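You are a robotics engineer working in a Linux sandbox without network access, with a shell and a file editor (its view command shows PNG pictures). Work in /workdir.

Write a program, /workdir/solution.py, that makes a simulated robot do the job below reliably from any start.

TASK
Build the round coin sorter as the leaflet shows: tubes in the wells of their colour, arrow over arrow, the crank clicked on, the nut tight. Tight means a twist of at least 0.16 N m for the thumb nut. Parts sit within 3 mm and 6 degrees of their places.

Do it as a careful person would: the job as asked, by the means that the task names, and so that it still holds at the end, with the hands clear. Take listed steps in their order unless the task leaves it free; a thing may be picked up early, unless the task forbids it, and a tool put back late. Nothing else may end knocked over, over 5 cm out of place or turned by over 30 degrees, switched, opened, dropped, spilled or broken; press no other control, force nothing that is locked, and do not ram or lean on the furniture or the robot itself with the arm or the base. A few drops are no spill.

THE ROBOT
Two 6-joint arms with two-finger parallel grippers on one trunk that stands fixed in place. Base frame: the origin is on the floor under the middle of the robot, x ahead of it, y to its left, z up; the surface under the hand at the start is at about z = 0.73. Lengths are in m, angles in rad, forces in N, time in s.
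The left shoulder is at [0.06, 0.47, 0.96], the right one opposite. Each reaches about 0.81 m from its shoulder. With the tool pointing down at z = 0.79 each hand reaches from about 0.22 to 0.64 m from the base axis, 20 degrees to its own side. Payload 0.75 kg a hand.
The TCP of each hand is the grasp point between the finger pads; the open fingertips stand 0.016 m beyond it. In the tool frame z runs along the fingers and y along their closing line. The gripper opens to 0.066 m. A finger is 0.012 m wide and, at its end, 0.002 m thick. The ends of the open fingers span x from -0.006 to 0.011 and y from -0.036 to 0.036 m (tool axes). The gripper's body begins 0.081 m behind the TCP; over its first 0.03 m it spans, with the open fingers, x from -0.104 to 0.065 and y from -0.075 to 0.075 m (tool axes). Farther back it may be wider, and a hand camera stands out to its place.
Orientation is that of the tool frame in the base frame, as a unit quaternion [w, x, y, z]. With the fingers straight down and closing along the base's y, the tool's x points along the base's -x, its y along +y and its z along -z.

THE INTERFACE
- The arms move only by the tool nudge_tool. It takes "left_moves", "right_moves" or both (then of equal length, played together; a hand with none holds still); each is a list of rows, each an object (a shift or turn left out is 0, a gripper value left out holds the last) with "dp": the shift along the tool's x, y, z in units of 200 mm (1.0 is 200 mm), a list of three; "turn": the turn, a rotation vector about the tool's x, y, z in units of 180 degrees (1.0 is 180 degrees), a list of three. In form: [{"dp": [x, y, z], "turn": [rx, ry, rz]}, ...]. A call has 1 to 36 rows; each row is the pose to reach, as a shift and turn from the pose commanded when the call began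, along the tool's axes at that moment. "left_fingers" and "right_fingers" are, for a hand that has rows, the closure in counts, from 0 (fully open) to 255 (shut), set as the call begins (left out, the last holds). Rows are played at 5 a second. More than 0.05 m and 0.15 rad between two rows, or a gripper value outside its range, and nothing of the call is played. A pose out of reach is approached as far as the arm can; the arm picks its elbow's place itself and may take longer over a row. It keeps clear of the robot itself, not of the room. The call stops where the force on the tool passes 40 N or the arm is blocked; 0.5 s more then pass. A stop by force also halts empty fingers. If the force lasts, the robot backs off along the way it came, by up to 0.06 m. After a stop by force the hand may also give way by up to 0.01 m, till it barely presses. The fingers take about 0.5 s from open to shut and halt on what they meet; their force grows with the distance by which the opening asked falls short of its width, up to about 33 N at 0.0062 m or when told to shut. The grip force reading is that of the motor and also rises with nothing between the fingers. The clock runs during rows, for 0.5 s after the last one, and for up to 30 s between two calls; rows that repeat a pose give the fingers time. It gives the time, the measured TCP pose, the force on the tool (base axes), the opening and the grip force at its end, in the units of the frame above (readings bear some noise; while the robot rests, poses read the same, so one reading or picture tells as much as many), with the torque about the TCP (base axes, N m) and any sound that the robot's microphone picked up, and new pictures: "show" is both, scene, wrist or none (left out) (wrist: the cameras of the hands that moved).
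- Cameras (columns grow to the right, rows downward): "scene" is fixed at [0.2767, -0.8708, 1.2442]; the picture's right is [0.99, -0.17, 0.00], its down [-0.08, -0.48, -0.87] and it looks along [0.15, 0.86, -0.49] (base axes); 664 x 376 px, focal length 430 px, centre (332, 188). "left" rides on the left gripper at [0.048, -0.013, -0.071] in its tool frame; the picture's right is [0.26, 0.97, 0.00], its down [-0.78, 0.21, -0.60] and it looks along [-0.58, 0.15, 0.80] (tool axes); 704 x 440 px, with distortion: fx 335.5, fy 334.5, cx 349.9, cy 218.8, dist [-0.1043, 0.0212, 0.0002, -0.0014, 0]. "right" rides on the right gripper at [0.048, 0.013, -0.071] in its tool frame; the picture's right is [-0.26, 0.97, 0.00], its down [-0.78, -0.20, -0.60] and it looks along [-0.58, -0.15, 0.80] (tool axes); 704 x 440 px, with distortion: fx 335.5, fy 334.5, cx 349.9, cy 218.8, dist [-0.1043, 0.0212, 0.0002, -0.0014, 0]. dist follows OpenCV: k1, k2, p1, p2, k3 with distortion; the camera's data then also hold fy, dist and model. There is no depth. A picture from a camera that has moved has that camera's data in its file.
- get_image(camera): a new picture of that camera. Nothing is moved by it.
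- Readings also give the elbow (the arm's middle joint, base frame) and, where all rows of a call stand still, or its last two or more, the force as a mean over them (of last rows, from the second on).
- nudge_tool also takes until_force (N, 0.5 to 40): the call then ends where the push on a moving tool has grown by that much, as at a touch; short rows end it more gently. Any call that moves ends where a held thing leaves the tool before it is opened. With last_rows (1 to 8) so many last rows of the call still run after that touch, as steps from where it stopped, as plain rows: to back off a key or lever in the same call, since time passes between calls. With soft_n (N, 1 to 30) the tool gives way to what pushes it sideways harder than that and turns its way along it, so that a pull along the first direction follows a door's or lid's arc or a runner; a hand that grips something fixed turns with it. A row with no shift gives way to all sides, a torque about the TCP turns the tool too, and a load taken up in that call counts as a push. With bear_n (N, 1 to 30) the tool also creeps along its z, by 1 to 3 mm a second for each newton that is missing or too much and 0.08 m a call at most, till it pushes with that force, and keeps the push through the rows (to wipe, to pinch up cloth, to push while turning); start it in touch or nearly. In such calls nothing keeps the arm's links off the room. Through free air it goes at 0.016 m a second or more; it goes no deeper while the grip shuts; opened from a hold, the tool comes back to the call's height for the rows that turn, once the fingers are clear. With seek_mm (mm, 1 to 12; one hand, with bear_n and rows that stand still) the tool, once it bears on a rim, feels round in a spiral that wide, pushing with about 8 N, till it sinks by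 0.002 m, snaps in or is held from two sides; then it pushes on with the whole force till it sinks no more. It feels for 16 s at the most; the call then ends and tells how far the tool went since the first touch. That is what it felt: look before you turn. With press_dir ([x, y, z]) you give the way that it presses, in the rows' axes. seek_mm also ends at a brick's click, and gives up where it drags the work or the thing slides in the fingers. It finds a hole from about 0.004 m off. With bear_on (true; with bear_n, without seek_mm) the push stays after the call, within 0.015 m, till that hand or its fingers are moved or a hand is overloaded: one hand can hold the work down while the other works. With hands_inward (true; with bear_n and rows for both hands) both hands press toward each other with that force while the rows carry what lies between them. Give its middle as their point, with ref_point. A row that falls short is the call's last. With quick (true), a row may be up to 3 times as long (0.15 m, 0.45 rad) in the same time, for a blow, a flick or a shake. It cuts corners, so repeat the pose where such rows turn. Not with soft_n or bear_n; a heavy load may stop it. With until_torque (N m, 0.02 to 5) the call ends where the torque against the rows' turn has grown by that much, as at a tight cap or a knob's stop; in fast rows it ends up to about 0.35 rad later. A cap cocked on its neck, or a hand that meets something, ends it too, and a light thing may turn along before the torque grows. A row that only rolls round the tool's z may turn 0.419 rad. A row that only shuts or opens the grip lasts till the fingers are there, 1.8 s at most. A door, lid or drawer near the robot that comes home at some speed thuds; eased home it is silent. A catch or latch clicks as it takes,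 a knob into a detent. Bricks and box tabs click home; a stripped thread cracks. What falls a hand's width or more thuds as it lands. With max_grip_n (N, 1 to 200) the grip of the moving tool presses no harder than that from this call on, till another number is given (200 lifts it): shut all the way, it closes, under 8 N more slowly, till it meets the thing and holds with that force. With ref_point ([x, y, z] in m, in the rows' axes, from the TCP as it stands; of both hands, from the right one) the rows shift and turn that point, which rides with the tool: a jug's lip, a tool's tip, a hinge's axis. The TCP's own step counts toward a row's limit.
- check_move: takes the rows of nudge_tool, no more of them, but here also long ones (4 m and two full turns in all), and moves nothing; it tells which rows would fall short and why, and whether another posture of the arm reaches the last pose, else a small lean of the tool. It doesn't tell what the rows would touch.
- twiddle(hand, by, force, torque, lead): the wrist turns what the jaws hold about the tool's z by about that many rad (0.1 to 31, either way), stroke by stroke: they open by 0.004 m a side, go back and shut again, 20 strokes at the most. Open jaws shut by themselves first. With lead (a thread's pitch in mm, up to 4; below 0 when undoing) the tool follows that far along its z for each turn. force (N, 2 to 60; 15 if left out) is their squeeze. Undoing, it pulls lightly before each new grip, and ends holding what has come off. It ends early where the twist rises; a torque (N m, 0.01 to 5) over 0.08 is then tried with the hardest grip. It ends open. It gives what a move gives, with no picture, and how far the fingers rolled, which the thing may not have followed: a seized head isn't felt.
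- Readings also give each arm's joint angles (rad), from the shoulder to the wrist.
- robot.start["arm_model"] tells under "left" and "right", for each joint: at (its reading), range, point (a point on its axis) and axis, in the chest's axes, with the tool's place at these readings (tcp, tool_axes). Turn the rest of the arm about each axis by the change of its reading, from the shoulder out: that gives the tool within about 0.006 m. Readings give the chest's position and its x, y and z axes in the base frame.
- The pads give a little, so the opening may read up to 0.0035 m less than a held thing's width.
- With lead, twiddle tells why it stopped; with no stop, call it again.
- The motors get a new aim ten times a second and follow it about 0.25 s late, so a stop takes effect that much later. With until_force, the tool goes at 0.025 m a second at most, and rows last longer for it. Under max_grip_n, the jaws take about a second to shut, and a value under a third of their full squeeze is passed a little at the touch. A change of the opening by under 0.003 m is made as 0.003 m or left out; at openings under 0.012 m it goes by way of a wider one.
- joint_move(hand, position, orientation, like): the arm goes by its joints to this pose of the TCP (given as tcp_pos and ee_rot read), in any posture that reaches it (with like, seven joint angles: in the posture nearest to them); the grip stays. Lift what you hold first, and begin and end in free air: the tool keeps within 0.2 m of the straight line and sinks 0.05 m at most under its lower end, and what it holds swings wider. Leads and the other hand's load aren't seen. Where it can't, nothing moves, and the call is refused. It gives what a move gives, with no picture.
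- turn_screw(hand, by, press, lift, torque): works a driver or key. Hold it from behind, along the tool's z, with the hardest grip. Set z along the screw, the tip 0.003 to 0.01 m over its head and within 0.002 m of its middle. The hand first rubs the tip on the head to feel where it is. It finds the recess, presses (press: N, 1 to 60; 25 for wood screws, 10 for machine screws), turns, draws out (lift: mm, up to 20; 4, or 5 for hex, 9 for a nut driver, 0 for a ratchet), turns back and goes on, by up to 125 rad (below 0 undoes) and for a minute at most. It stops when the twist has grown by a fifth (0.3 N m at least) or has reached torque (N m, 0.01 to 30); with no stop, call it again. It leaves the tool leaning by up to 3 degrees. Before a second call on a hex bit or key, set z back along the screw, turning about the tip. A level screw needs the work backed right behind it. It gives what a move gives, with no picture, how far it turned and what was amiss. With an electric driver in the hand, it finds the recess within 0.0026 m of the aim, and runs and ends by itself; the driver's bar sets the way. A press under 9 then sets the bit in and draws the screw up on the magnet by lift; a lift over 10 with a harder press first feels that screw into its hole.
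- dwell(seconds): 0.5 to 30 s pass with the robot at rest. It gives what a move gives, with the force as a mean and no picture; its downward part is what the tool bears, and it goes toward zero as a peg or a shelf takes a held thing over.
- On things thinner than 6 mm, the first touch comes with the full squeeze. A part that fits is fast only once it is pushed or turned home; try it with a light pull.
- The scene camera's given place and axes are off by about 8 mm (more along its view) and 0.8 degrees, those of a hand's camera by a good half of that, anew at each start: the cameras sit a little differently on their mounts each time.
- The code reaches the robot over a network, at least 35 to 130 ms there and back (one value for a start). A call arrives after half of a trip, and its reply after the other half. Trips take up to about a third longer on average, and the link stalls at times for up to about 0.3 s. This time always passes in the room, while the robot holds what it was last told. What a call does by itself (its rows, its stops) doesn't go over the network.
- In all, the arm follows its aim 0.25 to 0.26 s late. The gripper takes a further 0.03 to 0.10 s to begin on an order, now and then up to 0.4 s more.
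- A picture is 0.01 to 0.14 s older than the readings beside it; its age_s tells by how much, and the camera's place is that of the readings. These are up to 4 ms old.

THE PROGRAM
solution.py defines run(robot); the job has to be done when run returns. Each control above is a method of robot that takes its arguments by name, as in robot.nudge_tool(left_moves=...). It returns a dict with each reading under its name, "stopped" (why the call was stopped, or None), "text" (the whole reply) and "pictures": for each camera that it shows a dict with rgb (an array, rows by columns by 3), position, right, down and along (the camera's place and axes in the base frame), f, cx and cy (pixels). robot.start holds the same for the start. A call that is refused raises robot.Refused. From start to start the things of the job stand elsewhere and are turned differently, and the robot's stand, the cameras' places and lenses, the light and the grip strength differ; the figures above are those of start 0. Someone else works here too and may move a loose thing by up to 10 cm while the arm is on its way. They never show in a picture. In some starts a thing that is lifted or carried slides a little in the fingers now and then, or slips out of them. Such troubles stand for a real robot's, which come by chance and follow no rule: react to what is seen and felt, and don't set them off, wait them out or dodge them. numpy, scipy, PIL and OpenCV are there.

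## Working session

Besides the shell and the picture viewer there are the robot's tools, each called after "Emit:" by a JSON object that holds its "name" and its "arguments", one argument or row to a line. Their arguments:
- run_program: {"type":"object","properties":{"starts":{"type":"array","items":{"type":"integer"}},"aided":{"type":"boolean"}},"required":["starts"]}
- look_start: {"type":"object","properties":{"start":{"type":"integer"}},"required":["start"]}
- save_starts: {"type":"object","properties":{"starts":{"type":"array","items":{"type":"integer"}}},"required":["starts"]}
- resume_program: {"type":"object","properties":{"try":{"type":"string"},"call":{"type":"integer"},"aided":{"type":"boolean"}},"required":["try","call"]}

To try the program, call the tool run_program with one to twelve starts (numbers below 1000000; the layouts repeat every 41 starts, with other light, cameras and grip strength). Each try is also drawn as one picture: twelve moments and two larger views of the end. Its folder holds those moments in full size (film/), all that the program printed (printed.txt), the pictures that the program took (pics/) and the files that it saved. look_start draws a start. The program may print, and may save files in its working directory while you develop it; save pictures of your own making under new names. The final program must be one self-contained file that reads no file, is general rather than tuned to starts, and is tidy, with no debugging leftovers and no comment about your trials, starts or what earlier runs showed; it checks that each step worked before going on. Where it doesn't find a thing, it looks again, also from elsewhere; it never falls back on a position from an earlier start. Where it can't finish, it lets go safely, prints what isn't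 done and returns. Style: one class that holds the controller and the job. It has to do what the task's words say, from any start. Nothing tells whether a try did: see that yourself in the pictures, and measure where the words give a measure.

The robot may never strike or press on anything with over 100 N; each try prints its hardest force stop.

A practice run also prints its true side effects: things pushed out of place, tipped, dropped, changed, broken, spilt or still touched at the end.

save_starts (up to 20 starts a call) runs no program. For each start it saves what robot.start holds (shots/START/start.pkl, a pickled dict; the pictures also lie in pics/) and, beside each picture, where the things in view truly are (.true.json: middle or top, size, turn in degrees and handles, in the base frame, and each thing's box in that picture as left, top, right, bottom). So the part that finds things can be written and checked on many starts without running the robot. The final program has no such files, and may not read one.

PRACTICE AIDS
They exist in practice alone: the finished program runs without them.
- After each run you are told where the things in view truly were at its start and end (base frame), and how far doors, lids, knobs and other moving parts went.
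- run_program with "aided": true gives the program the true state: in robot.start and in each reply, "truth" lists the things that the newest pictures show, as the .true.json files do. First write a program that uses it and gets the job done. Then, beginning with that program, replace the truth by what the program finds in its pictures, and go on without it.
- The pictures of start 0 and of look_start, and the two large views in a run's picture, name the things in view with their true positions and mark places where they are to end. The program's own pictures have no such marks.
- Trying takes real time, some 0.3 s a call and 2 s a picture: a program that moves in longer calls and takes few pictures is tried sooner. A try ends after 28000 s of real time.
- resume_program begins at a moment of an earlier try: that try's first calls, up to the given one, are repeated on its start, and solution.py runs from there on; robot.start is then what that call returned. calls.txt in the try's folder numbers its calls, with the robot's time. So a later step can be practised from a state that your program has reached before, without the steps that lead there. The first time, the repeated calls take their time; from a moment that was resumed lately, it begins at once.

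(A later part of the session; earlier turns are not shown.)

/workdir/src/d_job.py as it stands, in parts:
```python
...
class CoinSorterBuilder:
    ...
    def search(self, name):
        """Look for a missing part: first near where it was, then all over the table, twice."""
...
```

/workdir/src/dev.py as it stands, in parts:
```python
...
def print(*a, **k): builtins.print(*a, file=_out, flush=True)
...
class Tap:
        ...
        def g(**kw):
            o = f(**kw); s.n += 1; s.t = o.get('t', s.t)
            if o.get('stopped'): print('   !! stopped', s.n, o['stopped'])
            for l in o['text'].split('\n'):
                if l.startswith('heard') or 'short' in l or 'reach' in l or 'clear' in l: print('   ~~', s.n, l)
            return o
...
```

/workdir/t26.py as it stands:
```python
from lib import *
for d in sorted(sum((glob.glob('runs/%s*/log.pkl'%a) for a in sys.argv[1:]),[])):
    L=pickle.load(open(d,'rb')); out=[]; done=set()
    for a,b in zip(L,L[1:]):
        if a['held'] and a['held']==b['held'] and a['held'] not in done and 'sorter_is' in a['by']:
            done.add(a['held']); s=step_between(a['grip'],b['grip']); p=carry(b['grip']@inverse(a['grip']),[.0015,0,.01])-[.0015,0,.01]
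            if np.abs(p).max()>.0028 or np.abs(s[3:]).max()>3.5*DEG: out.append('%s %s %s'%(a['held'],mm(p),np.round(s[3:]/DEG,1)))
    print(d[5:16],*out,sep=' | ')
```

```bash
cd /workdir; sed -i 's/d\[5:16\]/d[5:17]/' t26.py; python3 t26.py 045 | grep '|' | cut -c1-30; grep -B7 -A22 "held thing left" runs/045_start126/log.txt | grep -v "settle\|plan" | cut -c1-150; echo ======; grep -B7 -A42 "held thing left" runs/045_start98/log.txt | grep -v "settle\|plan" | cut -c1-150; for r in 033 042 045; do grep -h "grasp hopper" runs/$r*/log.txt | awk '{printf "%s ",$7}'; echo; done
```

```text
045_start124 | hopper ring [ 0
045_start126 | hopper ring [-2
045_start127 | hopper ring [-4
045_start132 | hopper ring [ 3
045_start133 | first pillar [ 
045_start139 | gauge plate [ 4
045_start98/ | hopper ring [-0
[515 865] == checkpoint thumb nut
[520 874]    lower (0.015,) [ 1.1  0.3 -0. ] [0.  0.2 0.1] off [ 2.3 -7.7 -3.7 -3.   3.2  9. ] [-3.0, -0.7, 3.7] 0.0396
[522 877]   grasp thumb nut True 26.6 27.4
   !! stopped 524 stopped in row 8 (right hand): the held thing left the tool; the commanded pose is now the measured one
[539 900]   spot thumb nut [ 561.5 -534.1  732.1] y-0.8 l0.0 
[546 909]    lower (0.015,) [-1.6 -0.6  1. ] [-0.2  0.7  0.2] off [ 0.2 -5.5 -9.4  2.5 -4.5 -1.7] [-8.5, 1.0, 5.2] 0.0389
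[548 912]   grasp thumb nut True 26.9 27.4
[552 922]   grip n60 s0.93 d[ 0.6 -0.4 -0.7] r[-0.3 -0.3 -0.4]
[552 922]   sorter n452 s0.74 d[ 0.1 -0.1  0.4] r[-0.1 -0.1 -0.2] 
[555 926]    lower (0.004,) [ 0.  -0.5 -2.7] [ 0.4 -0.1 -0.1] off [  1.9  -6.4 -15.3   1.8   8.9   1.8] [-4.7, -8.1, -0.1] 0.0264
[558 929]    lower (0.005,) [0.4 0.2 0.2] [ 0.4 -0.2 -0. ] off [ 1.3 -9.1  5.1  3.2 -9.   2.7] [3.9, 5.2, 5.8] 0.0262
[559 929]   grip n60 s0.95 d[-0.  0. -0.] r[ 0.2  0.1 -0. ]
[559 929]   sorter n405 s0.73 d[ 0.4  0.6 -0.2] r[-0.1 -0.2 -0.2] 
[563 935]   sorter n910 s0.78 d[-0.9  0.2 -0.1] r[-0.   0.   0.2] 
[563 935] INSPECT thumb nut True [-0.   0.1  0.5] [-0.1  0.1  0.6] real 1166
[563 935] == checkpoint screw
[566 943]   sorter n858 s0.80 d[ 1.7 -0.6  0.6] r[-0.1  0.1 -0.1] 
[568 947]    roll -2.80 q6 -2.798 True [-1.4  1.7 36.8] T -0.01 [-9.4, 15.8, -1.2] 43.0
[571 952]    grip_nut left True 23.8
======
[531 912] == checkpoint thumb nut
[538 923]    lower (0.015,) [-2.2 -0.7 -1.3] [-0.2  0.7  0.3] off [  2.1  -2.5 -12.    1.   -6.8   4.5] [-11.4, -3.7, 7.0] 0.0394
[540 926]   grasp thumb nut True 26.9 27.4
   !! stopped 542 stopped in row 5 (right hand): the held thing left the tool; the commanded pose is now the measured one
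[545 935]   spot thumb nut [ 544.1 -278.   731.9] y12.7 l0.0 
[552 945]    lower (0.015,) [2.  1.  2.4] [-0.  -0.4  0.1] off [ 0.5  9.4 -9.7 -2.3 -1.2  3.1] [-14.7, -5.3, 12.5] 0.0391
[560 954]   grasp thumb nut True 26.9 27.4
[564 963]   grip n62 s0.81 d[ 0.9 -2.  -0.1] r[-0.2  0.   0.6]
[564 963]   sorter n447 s0.79 d[-0.3  0.1 -0.1] r[ 0.  -0.   0.1] 
[568 967]    lower (0.004,) [-0.2 -0.  -1.1] [ 0.6  0.5 -0.1] off [  2.3  -9.4 -11.8  -1.6   4.1  -1.7] [-2.1, -5.5, -0.2] 0.0262
[570 970]    lower (0.005,) [-0.8 -0.2  0.2] [ 0.4  0.5 -0. ] off [ 0.4 -6.  -8.4  1.6 -0.5 -1.7] [-1.8, -5.4, 2.1] 0.0262
[571 970]   grip n62 s0.81 d[-0.  0.  0.] r[-0.2 -0.1 -0.1]
[571 970]   sorter n422 s0.78 d[-0.2 -0.1 -0. ] r[ 0. -0.  0.] 
[575 975]   sorter n913 s0.80 d[ 0.8 -0.   0.1] r[ 0.  -0.  -0.1] 
[577 979]   sorter n811 s0.70 d[-0.2  0.1 -0.3] r[ 0. -0. -0.] 
[579 985]   sorter n826 s0.79 d[-0.   0.  -0.2] r[0.1 0.  0. ] 
[579 985] INSPECT thumb nut None [-1.2  0.   0.5] [0.6 0.4 0.3] real 1217
[579 985] == checkpoint screw
[582 993]   sorter n892 s0.64 d[-0.8  0.1  0.2] r[ 0.1 -0.  -0. ] 
[584 998]    roll -2.80 q6 -2.799 True [ 2.2  1.8 41.5] T 0.0 [-5.4, 6.5, 0.6] 43.5
[589 1004]    grip_nut left True 26.2
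[590 1010]    roll 2.40 q6 2.402 True [0.5 1.  7.8] T 0.02 [0.9, -0.1, 4.9] 26.2
[592 1015]    roll -2.80 q6 -2.793 True [-0.7 -0.3  7. ] T -0.09 [3.5, -4.8, 4.5] 43.2
[594 1017]    grip_nut left True 26.2
[595 1024]    roll 2.40 q6 2.394 True [ 0.8 -0.9 12.5] T -0.03 [7.5, -8.8, -2.3] 26.2
[597 1028]    roll -2.80 q6 -2.797 True [ 0.7 -1.1 13.7] T 0.02 [4.0, -4.2, -2.8] 43.2
[599 1031]    grip_nut left True 26.2
[600 1040]    roll 2.40 q6 2.396 True [-0.2  0.3 11.5] T 0.03 [-0.3, 0.6, 6.6] 26.2
[602 1044]    roll -2.80 q6 -2.796 True [-1.4  1.   9.1] T -0.03 [-2.6, 3.3, 2.6] 43.2
[604 1047]    grip_nut left True 26.5
[605 1053]    roll 2.40 q6 2.396 True [-0.1 -0.1  7.9] T -0.01 [3.5, -4.1, 6.7] 26.2
[607 1058]    roll -2.80 q6 -2.791 True [-0.1  0.2  6.9] T -0.07 [2.5, -3.1, 3.0] 43.2
[609 1060]    grip_nut left True 26.5
[610 1069]    roll 2.40 q6 2.395 True [-1.   1.4 11.3] T 0.1 [2.8, -3.4, -5.0] 26.5
[612 1074]    roll -2.80 q6 -2.791 True [-0.9  1.4 12.9] T -0.04 [2.5, -3.6, -3.3] 43.5
2.5 1.5 2.3 2.3 2.6 2.4 2.4 2.5 1.4 2.3 2.5 1.5 
1.7 2.4 2.3 2.3 1.4 1.4 1.5 2.3 2.3 2.3 2.3 
2.4 2.6 2.4 2.4 1.8 2.5 2.4 1.5 2.4 1.6 1.5 1.4 
```

```bash
cd /workdir; for r in 031 032 033 042 045; do for f in runs/$r*/log.txt; do echo -n "${f:5:12} "; awk '/checkpoint hopper/{f=1} f&&/plan hopper/{p=$7" "$9} f&&/grasp hopper/{o=$7} f&&/ grip n/{print p,o,$0; exit}' $f | sed 's/\[[0-9]* [0-9]*\]  *grip//' | tr -d '\n'; echo; done; done | awk 'NF>3' | paste - - | column -t -s$'\t' | cut -c1-200
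```

```text
bash: column: command not found
```

```bash
cd /workdir; python3 - <<'E'
import glob,re
for r in ('031','032','033','042','045'):
    for f in sorted(glob.glob('runs/%s*/log.txt'%r)):
        t=open(f).read()
        if 'checkpoint hopper' not in t: continue
        t=t[t.index('checkpoint hopper'):]
        m=re.search(r'grasp hopper ring \w+ ([\d.]+)',t); g=re.search(r'grip n\d+ (.*)',t); p=re.findall(r'plan hopper ring \w+ yaw (\S+) tilt (\S+)',t[:m.start()])[-1]
        print(f[5:17].replace('_start','/').strip('/l'),*p,m[1],re.sub(r' +',' ',g[1]))
E
```

```text
031/41 61 0 2.2 s0.85 d[-0.4 0.4 0.1] r[ 0.8 -1. -2. ]
031/43 61 8 2.4 s0.81 d[0.3 0.2 0. ] r[-0. -0.3 -2. ]
031/44 61 4 2.4 s0.92 d[ 0.8 1.5 -0.1] r[-0.4 -0.5 -1.4]
031/45 61 4 2.2 s0.85 d[-0.2 -0.1 0.5] r[ 0.3 0.1 -2.1]
031/46 -23 0 1.5 s0.92 d[-0.1 -0.1 0.1] r[-0.1 -0. 0. ]
031/47 61 4 2.3 s0.89 d[0.3 0.4 0.4] r[ 0.5 0.3 -2.2]
031/48 61 4 2.2 s0.82 d[ 0.5 0.5 -0.4] r[ 0.9 -2.2 -1.9]
032/44 61 4 2.2 s0.92 d[ 0.2 -0.5 -0.4] r[ 0.9 -0.6 -0.3]
032/49 -23 0 1.5 s0.88 d[-0.1 0.7 0.6] r[ 0.3 -0.4 0.5]
032/52 -23 0 1.4 s0.86 d[-0.1 -0.3 0.4] r[ 0.2 -0.2 0.6]
032/53 -23 0 1.4 s0.75 d[ 0.2 -0.8 0.6] r[ 0.3 -0.7 0.6]
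032/54 61 4 2.4 s0.89 d[ 0. 0.4 -0.5] r[-0.6 -0.6 -0.4]
032/55 61 0 2.4 s0.91 d[0.6 0.4 0.4] r[ 0.4 -0. -1.2]
032/56 61 4 2.2 s0.80 d[ 0.1 0.1 -1.2] r[-0.1 -3. -1. ]
032/57 113 0 1.6 s0.77 d[ 0.4 0.6 -0.2] r[-0.4 -0. -0.1]
032/58 61 0 2.4 s0.88 d[ 0.7 0.2 -0.3] r[ 0. -0.8 -2.1]
032/59 -23 0 1.4 s0.95 d[0. 0.5 0. ] r[ 0.1 -0.3 0.4]
033/42 61 0 2.5 s0.91 d[ 0.6 0.8 -0. ] r[-0.1 -0.2 -2. ]
033/51 113 0 1.5 s0.77 d[-1.1 0.8 -0.4] r[-0.1 -0.2 -0.8]
033/60 61 4 2.3 s0.92 d[-0.8 -0.6 -0.1] r[-0.2 0. -0.4]
033/82 61 0 2.3 s0.93 d[ 0.2 -0.2 -0.5] r[ 0.3 -0.1 -1.3]
033/83 61 0 2.6 s0.75 d[ 0.3 -0.9 -1.1] r[ 0.7 -3.1 -1.1]
033/84 61 4 2.4 s0.88 d[0.4 0.2 0. ] r[ 0.5 -0.3 -0.5]
033/85 61 4 2.4 s0.92 d[ 0.3 -0.2 0.1] r[ 0.8 -1.5 -1.2]
033/86 61 8 2.5 s0.90 d[-0.1 -0.3 -0.5] r[ 0.6 0. -1.5]
033/87 -23 0 1.4 s0.89 d[-0.2 -0.9 0.2] r[ 0.1 -0.3 0.4]
033/88 61 4 2.3 s0.87 d[1.4 0.1 0.4] r[ 0.5 0. -0.9]
033/89 61 4 2.5 s0.93 d[ 0.3 -0.2 0. ] r[ 0.3 -0.4 -0.4]
033/90 -23 0 1.5 s0.89 d[ 0.2 -0.3 -0.1] r[ 0.2 -0.3 0.3]
042/100 -23 0 1.7 s0.75 d[ 0.7 -0.7 -1.4] r[ 0.8 -2.4 1.3]
042/101 61 4 2.4 s0.88 d[1. 0.7 0.3] r[ 0.1 0. -0.6]
042/123 61 0 2.3 s0.86 d[0.6 0.7 0.2] r[ 0.9 -0.7 -2.3]
042/91 61 12 2.3 s0.85 d[-0.3 -0.6 -0.1] r[ 0.6 -0.7 -0.7]
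042/92 113 0 1.4 s0.84 d[-0.2 0.4 -0.2] r[-0.4 -0.2 0.2]
042/93 -23 0 1.4 s0.86 d[ 0. -0.1 6.7] r[ 0.1 -0. 0.1]
042/94 -23 0 1.5 s0.88 d[-0.4 -1.2 -0.1] r[ 0.6 -1.8 0.7]
042/95 61 4 2.3 s0.90 d[ 0.6 -0.3 -0.1] r[ 0.8 -1.8 -1.2]
042/96 61 0 2.3 s0.91 d[-0.7 1.1 0.5] r[ 0.3 -3.6 -4.3]
042/97 61 4 2.3 s0.89 d[ 0.4 0. -0.4] r[ 0.2 -0.5 -0.8]
042/99 61 0 2.3 s0.89 d[-0.9 -0.4 0.7] r[-0.3 2.1 0.1]
045/124 61 4 2.4 s0.92 d[-0.4 -0.6 -0.2] r[-0.6 2.4 1.1]
045/125 61 8 2.6 s0.84 d[-0.1 -0.3 -0.6] r[ 0.1 -1. -0.2]
045/126 61 4 2.4 s0.84 d[-0.3 0.5 3.5] r[-0.1 8.4 -2.5]
045/127 61 4 2.4 s0.88 d[-1.1 -0.1 0.8] r[-0. -0.3 -0.2]
045/128 -23 0 1.8 s0.82 d[ 0.5 -0.3 -0.1] r[ 0.6 -0.7 -0.2]
045/129 61 4 2.5 s0.91 d[-0.5 0.5 0.8] r[ 0.3 0.1 -1.3]
045/130 61 4 2.4 s0.85 d[0.3 0.7 0.4] r[ 0.2 -0.8 -2.2]
045/131 -23 0 1.5 s0.88 d[ 0.1 -1.1 0.1] r[ 0.4 -0.2 0.5]
045/132 61 12 2.4 s0.80 d[ 0.4 1. -0.8] r[ 1.2 -2.7 -1.2]
045/133 113 0 1.6 s0.76 d[-0.9 -0.5 -0.6] r[-0.1 -0.5 -0.8]
045/139 113 0 1.5 s0.86 d[-0.3 -0. 1.3] r[ 0.1 -2.7 -0.7]
045/98 113 0 1.4 s0.92 d[ 0.6 0.9 -0.5] r[-0.7 -4.4 -2.8]
```

```bash
cd /workdir && wc -l src/*.py && cat src/a_geom.py
```

```text
  253 src/a_geom.py
  245 src/b_vision.py
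  137 src/c_arm.py
  800 src/d_job.py
  118 src/dev.py
 1553 total
"""Build the round coin sorter with two soft arms and their hand cameras.

Each arm first calibrates itself by looking at the sorter's base from several sides. The base is
pulled to where both arms reach it. Then every part is found by its outline and colour, picked up,
measured in the fingers, lowered into its place and inspected there.

Poses are 4 x 4 matrices, lengths are in m; only the drawings of the parts are in mm.
"""
from types import SimpleNamespace as Record

import cv2
import numpy as np
from scipy.optimize import least_squares
from scipy.spatial.transform import Rotation

MM = 1e-3
DEG = np.pi / 180
UP = np.array([0.0, 0.0, 1.0])


# ---------------------------------------------------------------- poses

def turn(vector):
    return cv2.Rodrigues(np.asarray(vector, float))[0]


def frame(position=(0, 0, 0), rotation=np.eye(3)):
    pose = np.eye(4)
    pose[:3, :3], pose[:3, 3] = rotation, position
    return pose


def upright(position, yaw=0.0):
    return frame(position, turn(UP * yaw))


def inverse(pose):
    return frame(-pose[:3, :3].T @ pose[:3, 3], pose[:3, :3].T)


def carry(pose, points):
    return np.asarray(points) @ pose[:3, :3].T + pose[:3, 3]


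def raised(pose, height):
    return frame(UP * height) @ pose


def moved(pose, step):
    """The pose shifted by step[:3] and turned about its own origin by step[3:], in outer axes."""
    return frame(pose[:3, 3] + step[:3], turn(step[3:]) @ pose[:3, :3])


def step_between(start, end):
    rotation = Rotation.from_matrix(end[:3, :3] @ start[:3, :3].T)
    return np.r_[end[:3, 3] - start[:3, 3], rotation.as_rotvec()]


def yaw_of(pose):
    return np.arctan2(pose[1, 0], pose[0, 0])


def lean_of(pose):
    return np.arccos(np.clip(pose[2, 2], -1, 1))


def wrap(angle, period=2 * np.pi):
    return (angle + period / 2) % period - period / 2


def polar(radius, degrees):
    return radius * np.cos(degrees * DEG), radius * np.sin(degrees * DEG)


def pointing_down(yaw, tilt, lean=0.0):
    """Tool axes with the fingers tilted from straight down toward the heading `yaw`."""
    return turn(UP * yaw) @ turn([0, -tilt, 0]) @ turn([lean, 0, 0]) @ np.diag([-1.0, 1, -1])


# ---------------------------------------------------------------- drawings of the parts

FULL_SQUEEZE = 200            # N: no limit
LIGHT_SQUEEZE = 11            # N: to carry a low, round part, which a hard grip may shoot out


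def arc(x, y, z, radius, start=0, end=360):
    """Samples of an edge: each row holds a point and the edge's direction there."""
    count = int(np.clip(radius * 3, 12, 90) * (end - start) / 360) + 1
    c, s = polar(1, start + (np.arange(count) + 0.5) * (end - start) / count)
    return np.c_[x + radius * c, y + radius * s, np.full(count, z), -s, c, np.zeros(count)]


def line(start, end, spacing=3.0):
    span = np.subtract(end, start)
    length = np.linalg.norm(span)
    along = np.linspace(0.18, 0.82, max(3, int(0.64 * length / spacing)))
    return np.c_[start + along[:, None] * span, np.tile(span / length, (len(along), 1))]


def outline(corners, z, spacing=3.0):
    points = [(x, y, z) for x, y in corners]
    return np.vstack([line(a, b, spacing) for a, b in zip(points, points[1:] + points[:1])])


def cylinder(x, y, radius, low, high, holes=(), outlined=False):
    """An upright solid with round holes; `outlined` if its two sides show as edges."""
    return Record(centre=np.array([x, y]) * MM, radius=radius * MM, low=low * MM, high=high * MM,
                  holes=np.reshape(holes, (-1, 3)) * MM, outlined=outlined)


def shape(edges, solids, colour, painted, period, slack=16 * MM, squeeze=FULL_SQUEEZE, **handling):
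    """A part: its edges, the upright cylinders it is made of, and points that show its colour.

    `period` is the turn after which it looks the same (0 for a round part).
    """
    edges = np.vstack(edges) * [MM, MM, MM, 1, 1, 1]
    return Record(edges=edges, solids=solids, colour=np.array(colour, float),
                  painted=np.vstack(painted)[:, :3] * MM, period=period * DEG,
                  height=max(s.high for s in solids), slack=slack, squeeze=squeeze, **handling)


def seat(x, y, z):
    return frame(np.array([x, y, z]) * MM)


def axial_grips(height, yaws=range(-180, 180, 10)):
    """Ways to take a round part: the point between the pads, and the hand's heading."""
    return [(np.array([0, 0, height]) * MM, yaw * DEG) for yaw in yaws]


# name: direction of its well on the base, the coin's diameter, colour; in the leaflet's order
TUBES = {
    'purple tube': (-22.5, 23.43, (135, 70, 170)), 'green tube': (292.5, 21.4, (85, 155, 60)),
    'orange tube': (247.5, 20.3, (235, 125, 40)), 'blue tube': (202.5, 18.0, (55, 105, 190)),
    'yellow tube': (157.5, 28.4, (235, 195, 35)), 'teal tube': (112.5, 27.3, (50, 155, 145)),
    'red tube': (67.5, 25.9, (200, 55, 45)), 'white tube': (22.5, 24.5, (215, 210, 205))}
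PILLARS = {'first pillar': -45, 'second pillar': 45, 'third pillar': 225, 'fourth pillar': 135}
WELLS = [(*polar(52, angle), coin / 2) for angle, coin, _ in TUBES.values()]
CORNERS = (45, 135, 225, 315)


def draw_base():
    edges = [arc(x, y, 0, coin + 3.65) for x, y, coin in WELLS]
    edges += [arc(*polar(88, a), 0, 4.3) for a in CORNERS]
    label = np.array([(4.55, 9.07), (-4.55, 9.07), (-4.55, -9.07), (4.55, -9.07)])
    edges += [outline(label + (1.5 * x, 1.5 * y), 0, 2.2) for x, y, _ in WELLS]
    edges += [outline([(-93.35, 0), (-79.9, -8.3), (-79.9, 8.3)], 0, 1.8),
              outline([(90, 90), (-95, 90), (-95, -90), (90, -90)], 0, 6)]
    webs = [(np.array([*polar(48, a), -2]) * MM, (a + flip) * DEG)
            for a in (0, 225, 270, 315) for flip in (0, 180)]
    solids = [cylinder(0, 0, 82, -22, 0, [(x, y, coin + 3.65) for x, y, coin in WELLS])]
    solids += [cylinder(*polar(88, a), 28, -22, 0) for a in CORNERS]
    return shape(edges, solids, (72, 74, 78),
                 [arc(0, 0, 0, 20), [(*polar(73, a), 0, 0, 0, 0) for a in CORNERS]], 360,
                 grips=webs, width=14 * MM, slack=5 * MM, seat=seat(0, 0, 0))


def draw_tube(angle, coin, colour):
    inner, outer = coin / 2 + 0.1, coin / 2 + 3.1
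    return shape([arc(0, 0, 75, inner), arc(0, 0, 75, outer), arc(0, 0, 3, outer)],
                 [cylinder(0, 0, outer, 3, 75, [(0, 0, inner)], True)], colour,
                 [arc(0, 0, 75, inner + 1.5)[::3]], 0, grips=axial_grips(66), width=2 * outer * MM,
                 slack=6 * MM, seat=seat(*polar(52, angle), -16.7), entry=12 * MM)


def draw_pillar(angle, held=False):
    """A pillar stands in a socket, so its lower peg shows only while it is held."""
    return shape([arc(0, 0, 14, 7), arc(0, 0, 78, 7), arc(0, 0, 92, 2.5)] + held * [arc(0, 0, 2.3, 4)],
                 [cylinder(0, 0, 4, 2.3, 14, (), held), cylinder(0, 0, 7, 14, 78, (), True),
                  cylinder(0, 0, 4, 78, 90, (), True)],
                 (190, 170, 160), [[(0, 0, z) for z in range(35, 90, 8)]], 0,
                 grips=axial_grips(66), width=14 * MM, seat=seat(*polar(88, angle), -14),
                 slack=10 * MM, entry=14 * MM)


def draw_ears():
    edges = [arc(*polar(88, a), 4, 4.95) for a in CORNERS]
    edges += [arc(*polar(88, a), 4, 10.8, a - 90, a + 90) for a in CORNERS]
    solids = [cylinder(*polar(r, a), 10.8, 0, 4, [(*polar(88, a), 4.95)])
              for a in CORNERS for r in (80, 88)]
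    return edges, solids


def draw_plate():
    edges, solids = draw_ears()
    edges += [arc(x, y, 4, coin + rim) for x, y, coin in WELLS for rim in (0, 3.5)]
    edges += [arc(0, 0, 4, 74, a + 14, a + 76) for a in (45, 225, 315)]
    edges += [outline([(-88, 0), (-74.5, -9), (-74.5, 9)], 4, 2),
              arc(0, 0, 4, 7), arc(0, 0, 49, 7), arc(0, 0, 64.5, 3)]
    solids += [cylinder(0, 0, 74, 0, 4, WELLS), cylinder(-78, 0, 9, 0, 4),
               cylinder(0, 0, 7, 4, 49, (), True), cylinder(0, 0, 3, 49, 64.5, (), True)]
    return shape(edges, solids, (215, 212, 205), [arc(0, 0, 4, 24)[::6]], 360,
                 grips=axial_grips(28), width=14 * MM, seat=seat(0, 0, 64), entry=14 * MM)


def draw_ring():
    edges, solids = draw_ears()
    edges += [arc(0, 0, 24, 72), arc(0, 0, 24, 68.9), arc(0, 0, 0, 68.9)]
    solids += [cylinder(0, 0, 72, 0, 24, [(0, 0, 68.9)], True)]
    # The ring is taken by its wall just ahead of an ear, which the hand's camera then sees.
    wall = [(np.array([*polar(70.45, a + side * off), 13]) * MM, (a + side * (off + 90)) * DEG)
            for a in CORNERS for off in (16, 22) for side in (-1, 1)]
    return shape(edges, solids, (55, 56, 60), [arc(0, 0, 23, 70.45)[::6]], 90,
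                 grips=wall, width=3 * MM, seat=seat(0, 0, 68), entry=10 * MM)


def draw_wheel():
    notches = range(30, 390, 60)
    edges = [arc(*polar(54.8, a), 3, 15.26, a + 63, a + 297) for a in notches]
    edges += [arc(0, 0, 3, 65.75, a + 15, a + 45) for a in notches]
    edges += [arc(0, 0, 26, 12.4), arc(0, 0, 26, 7.4)]
    solids = [cylinder(0, 0, 65.75, 0, 3, [(*polar(54.8, a), 15.26) for a in notches]),
              cylinder(0, 0, 13.9, 3, 25, [(0, 0, 7.4)], True)]
    return shape(edges, solids, (230, 115, 55), [arc(0, 0, 3, 30)[::6]], 60,
                 grips=axial_grips(14), width=27.8 * MM, seat=seat(0, 0, 68), entry=45 * MM)


def draw_crank():
    edges = [arc(0, 0, 16, 18), arc(0, 0, 16, 7.6), arc(0, 0, 0, 18, -60, 240),
             arc(0, -60, 35.7, 10), arc(0, -60, 18, 10), arc(0, -60, 40.8, 7)]
    edges += [line((x, -14, 14.4), (x, -56, 14.4)) for x in (-7.7, 7.7)]
    solids = [cylinder(0, 0, 18, 0, 16, [(0, 0, 7.6)], True), cylinder(0, -60, 10, 18, 37, (), True)]
    arm = [cylinder(0, -y, 7.7, 8, 14.4) for y in range(22, 64, 8)]
    return shape(edges, solids + arm, (210, 55, 50), [arc(0, -60, 40, 4)[::2]], 360,
                 grips=axial_grips(9, range(50, 131, 10)) + axial_grips(9, range(-130, -49, 10)),
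                 width=36 * MM, seat=seat(0, 0, 86), entry=27 * MM, squeeze=LIGHT_SQUEEZE)


def draw_collar():
    return shape([arc(0, 0, 10, 12), arc(0, 0, 10, 7.5), arc(0, 0, 0, 12)],
                 [cylinder(0, 0, 12, 0, 10, [(0, 0, 7.5)], True)], (220, 218, 212),
                 [arc(0, 0, 10, 9.7)[::3]], 0, grips=axial_grips(9), width=24 * MM,
                 seat=seat(0, 0, 102.5), entry=10.5 * MM, squeeze=LIGHT_SQUEEZE)


def draw_nut():
    corners = [polar(14.1, a) for a in range(0, 360, 30)]
    # The nut is taken by two flats, with its axis on that of the wrist.
    flats = [(np.array([*polar(-1.5, a), 9]) * MM, a * DEG) for a in range(-165, 180, 30)]
    return shape([outline(corners, 14.5, 1), arc(0, 0, 14.5, 3.25), outline(corners, 3.5, 1)],
                 [cylinder(0, 0, 13.75, 3.5, 14.5, [(0, 0, 3.25)])], (205, 165, 60),
                 [arc(0, 0, 14.5, 8.5)[::3]], 30, grips=flats,
                 width=27.4 * MM, seat=seat(0, 0, 118.7), entry=9.8 * MM, squeeze=LIGHT_SQUEEZE)


SHAPES = {'base': draw_base(),
          **{name: draw_tube(*data) for name, data in TUBES.items()},
          **{name: draw_pillar(angle) for name, angle in PILLARS.items()},
          'gauge plate': draw_plate(), 'hopper ring': draw_ring(), 'coin wheel': draw_wheel(),
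          'crank': draw_crank(), 'collar': draw_collar(), 'thumb nut': draw_nut()}
HELD_SHAPES = {**SHAPES, **{name: draw_pillar(angle, True) for name, angle in PILLARS.items()}}
PARTS = list(SHAPES)[1:]
THREAD = 6 * MM               # how far the nut runs down from its seat on the thread's start
```

```bash
cd /workdir && cat src/c_arm.py
```

```text
# ---------------------------------------------------------------- arms

JOINTS = [0, 1, 3, 4, 5, 6]   # the readings that belong to real joints
HAND_LENGTH = 0.2             # from the wrist's centre to the TCP
ROLL_LIMIT = 2.8              # of the wrist's last joint, either way
REACH = 0.586                 # from the shoulder to the wrist's centre, the elbow still bent

STIFFNESS = np.array([75, 300, 200, 40, 40, 20])   # of the joints, in N m per rad
SINKING = np.array([0, 1, 0, 0, 0, 0])              # the joints' directions as the hand goes down

# An arm's calibration: joint offsets, the camera's shift and turn on its mount, the sag of four
# joints per metre of lever, and the shift of the whole arm. These are their plausible sizes.
CALIBRATION_SPREAD = np.r_[0.02, 0.02, 0.02, [0.06] * 3, [0.004] * 3, [0.006] * 3, [0.015] * 4,
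                           0.004, 0.004, 0.006]
VIEW_SPREAD = np.r_[[0.2 * MM] * 3, [0.06 * DEG] * 3]   # how exactly one view tells the base's pose


def make_arm(side, start):
    model, chest = start['arm_model'][side], np.array(start['chest position'])
    axes = np.array(model['axis'])[JOINTS]
    tool = frame(chest + model['tcp'],
                 Rotation.from_matrix(np.transpose(model['tool_axes'])).as_matrix())
    points = chest + np.array(model['point'])[JOINTS]
    # The last joint is counted about the tool's z, the way a screw goes in, on either arm.
    sense = np.r_[np.ones(5), np.sign(axes[5] @ tool[:3, 2])]
    zero = np.array(model['at'])[JOINTS] * sense
    return Record(side=side, axes=axes * (sense / np.linalg.norm(axes, axis=1))[:, None],
                  points=points, sense=sense, zero=zero, tool=tool, shoulder=points[1],
                  mount=inverse(tool) @ camera_pose(start['pictures'][side]),
                  joints=zero, command=None, direction=np.zeros(6), friction=np.zeros((2, 6)),
                  calibration=np.zeros(19), calibrated=False, gains=np.ones(3), held=None, grip=None)


def forward(arm, joints):
    """The tool's pose as the robot reckons it, and its Jacobian."""
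    pose, axes, points = np.eye(4), [], []
    for axis, point, angle in zip(arm.axes, arm.points, joints - arm.zero):
        axes.append(pose[:3, :3] @ axis)
        points.append(carry(pose, point))
        rotation = turn(axis * angle)
        pose = pose @ frame(point - rotation @ point, rotation)
    pose = pose @ arm.tool
    return pose, np.vstack([np.cross(axes, pose[:3, 3] - points).T, np.transpose(axes)])


def true_forward(arm, joints, calibration=None):
    """Where the tool really is at these joint readings, and its Jacobian."""
    c = arm.calibration if calibration is None else calibration
    sag = forward(arm, joints)[1][2] * np.r_[0, c[12:16], 0]
    pose, jacobian = forward(arm, joints + c[:6] + sag)
    return frame(c[16:]) @ pose, jacobian


def true_mount(arm, calibration=None):
    return moved(arm.mount, (arm.calibration if calibration is None else calibration)[6:12])


def solve_joints(arm, model, pose, joints):
    """Joint angles near the given ones at which `model` puts the tool at the pose."""
    for _ in range(25):
        now, jacobian = model(arm, joints)
        step = np.linalg.solve(jacobian.T @ jacobian + 1e-7 * np.eye(6),
                               jacobian.T @ step_between(now, pose))
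        joints = joints + step / max(1, np.abs(step).max() / 0.4)
        if np.abs(step).max() < 1e-5:
            break
    return joints


def stretch(arm, pose):
    return np.linalg.norm(carry(pose, [0, 0, -HAND_LENGTH]) - arm.shoulder)


def within_reach(arm, pose, pivot=None, limit=REACH):
    """The pose, tilted about the pivot (else the TCP) as far as it takes for the arm to reach it."""
    pivot = pose[:3, 3] if pivot is None else pivot
    axis = np.cross(pivot - arm.shoulder, UP)
    axis /= np.linalg.norm(axis)
    for _ in range(40):
        excess = stretch(arm, pose) - limit
        if excess < 1e-4:
            break
        pose = frame(pivot, turn(axis * min(excess / 0.3, 0.05))) @ frame(-pivot) @ pose
    return pose


def heading(arm, point):
    return np.arctan2(point[1] - arm.shoulder[1], point[0] - arm.shoulder[0])


def lead(arm, joints, direction):
    """By how much each joint's command must lead it to overcome weight and friction."""
    weight = forward(arm, joints)[1][2] * [0, 0.048, 0.02, 0, 0.01, 0]
    friction = np.array([2.7, 7, 2.5, 1.5, 2.5, 2.5]) * 1e-3 + np.abs(weight) * [0, 0.55, 0.2, 0, 0, 0]
    return weight + direction * friction + np.where(direction > 0, *arm.friction)


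def point_jacobian(arm, point):
    """How each joint shifts the tool's `point` and turns the tool."""
    tool, jacobian = true_forward(arm, arm.joints)
    jacobian[:3] += np.cross(jacobian[3:].T, tool[:3, :3] @ point).T
    return jacobian


def wrist_step(arm, point, wanted):
    """The step of the wrist's joints that shifts the tool's `point` by x, y and turns it by a yaw.

    They have far less play than the others, and the slight tilt that comes with it does no harm.
    """
    return np.r_[np.zeros(3), np.linalg.solve(point_jacobian(arm, point)[[0, 1, 5], 3:], wanted)]


def hand_points(opening):
    """Points on the surface of the fingers, the gripper's body and the camera, in tool axes."""
    points = []
    for depth in (0, 4, 8, 12, 16, 22, 28, 36):
        far, near, thick = -1.5 - 0.36 * depth, 8.4 + 0.2 * depth, 2.5 + 0.44 * depth
        points += [(x, side * (opening / MM / 2 + y), 16 - depth) for side in (-1, 1)
                   for x, y in ((far, 0), (near, 0), (near, thick), (3, thick), (far, 2.5))]
    points += [(x, y, -81) for x in range(-104, 66, 24) for y in range(-75, 76, 25)]
    points += [(x, y, z) for x, z in ((66, -57), (48, -70)) for y in range(-36, 37, 8)]
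    return np.array(points) * MM


def clearance(points, things):
    """The least distance of each set of points from things given as (shape, pose)."""
    least = np.full(points.shape[:-2], 0.1)
    for form, pose in things:
        local = carry(inverse(pose), points)
        for solid in form.solids:
            radial = np.linalg.norm(local[..., :2] - solid.centre, axis=-1) - solid.radius
            for *centre, radius in solid.holes:
                radial = np.maximum(radial, radius - np.linalg.norm(local[..., :2] - centre, axis=-1))
            least = np.minimum(least, np.maximum(radial, local[..., 2] - solid.high).min(-1))
    return least
```

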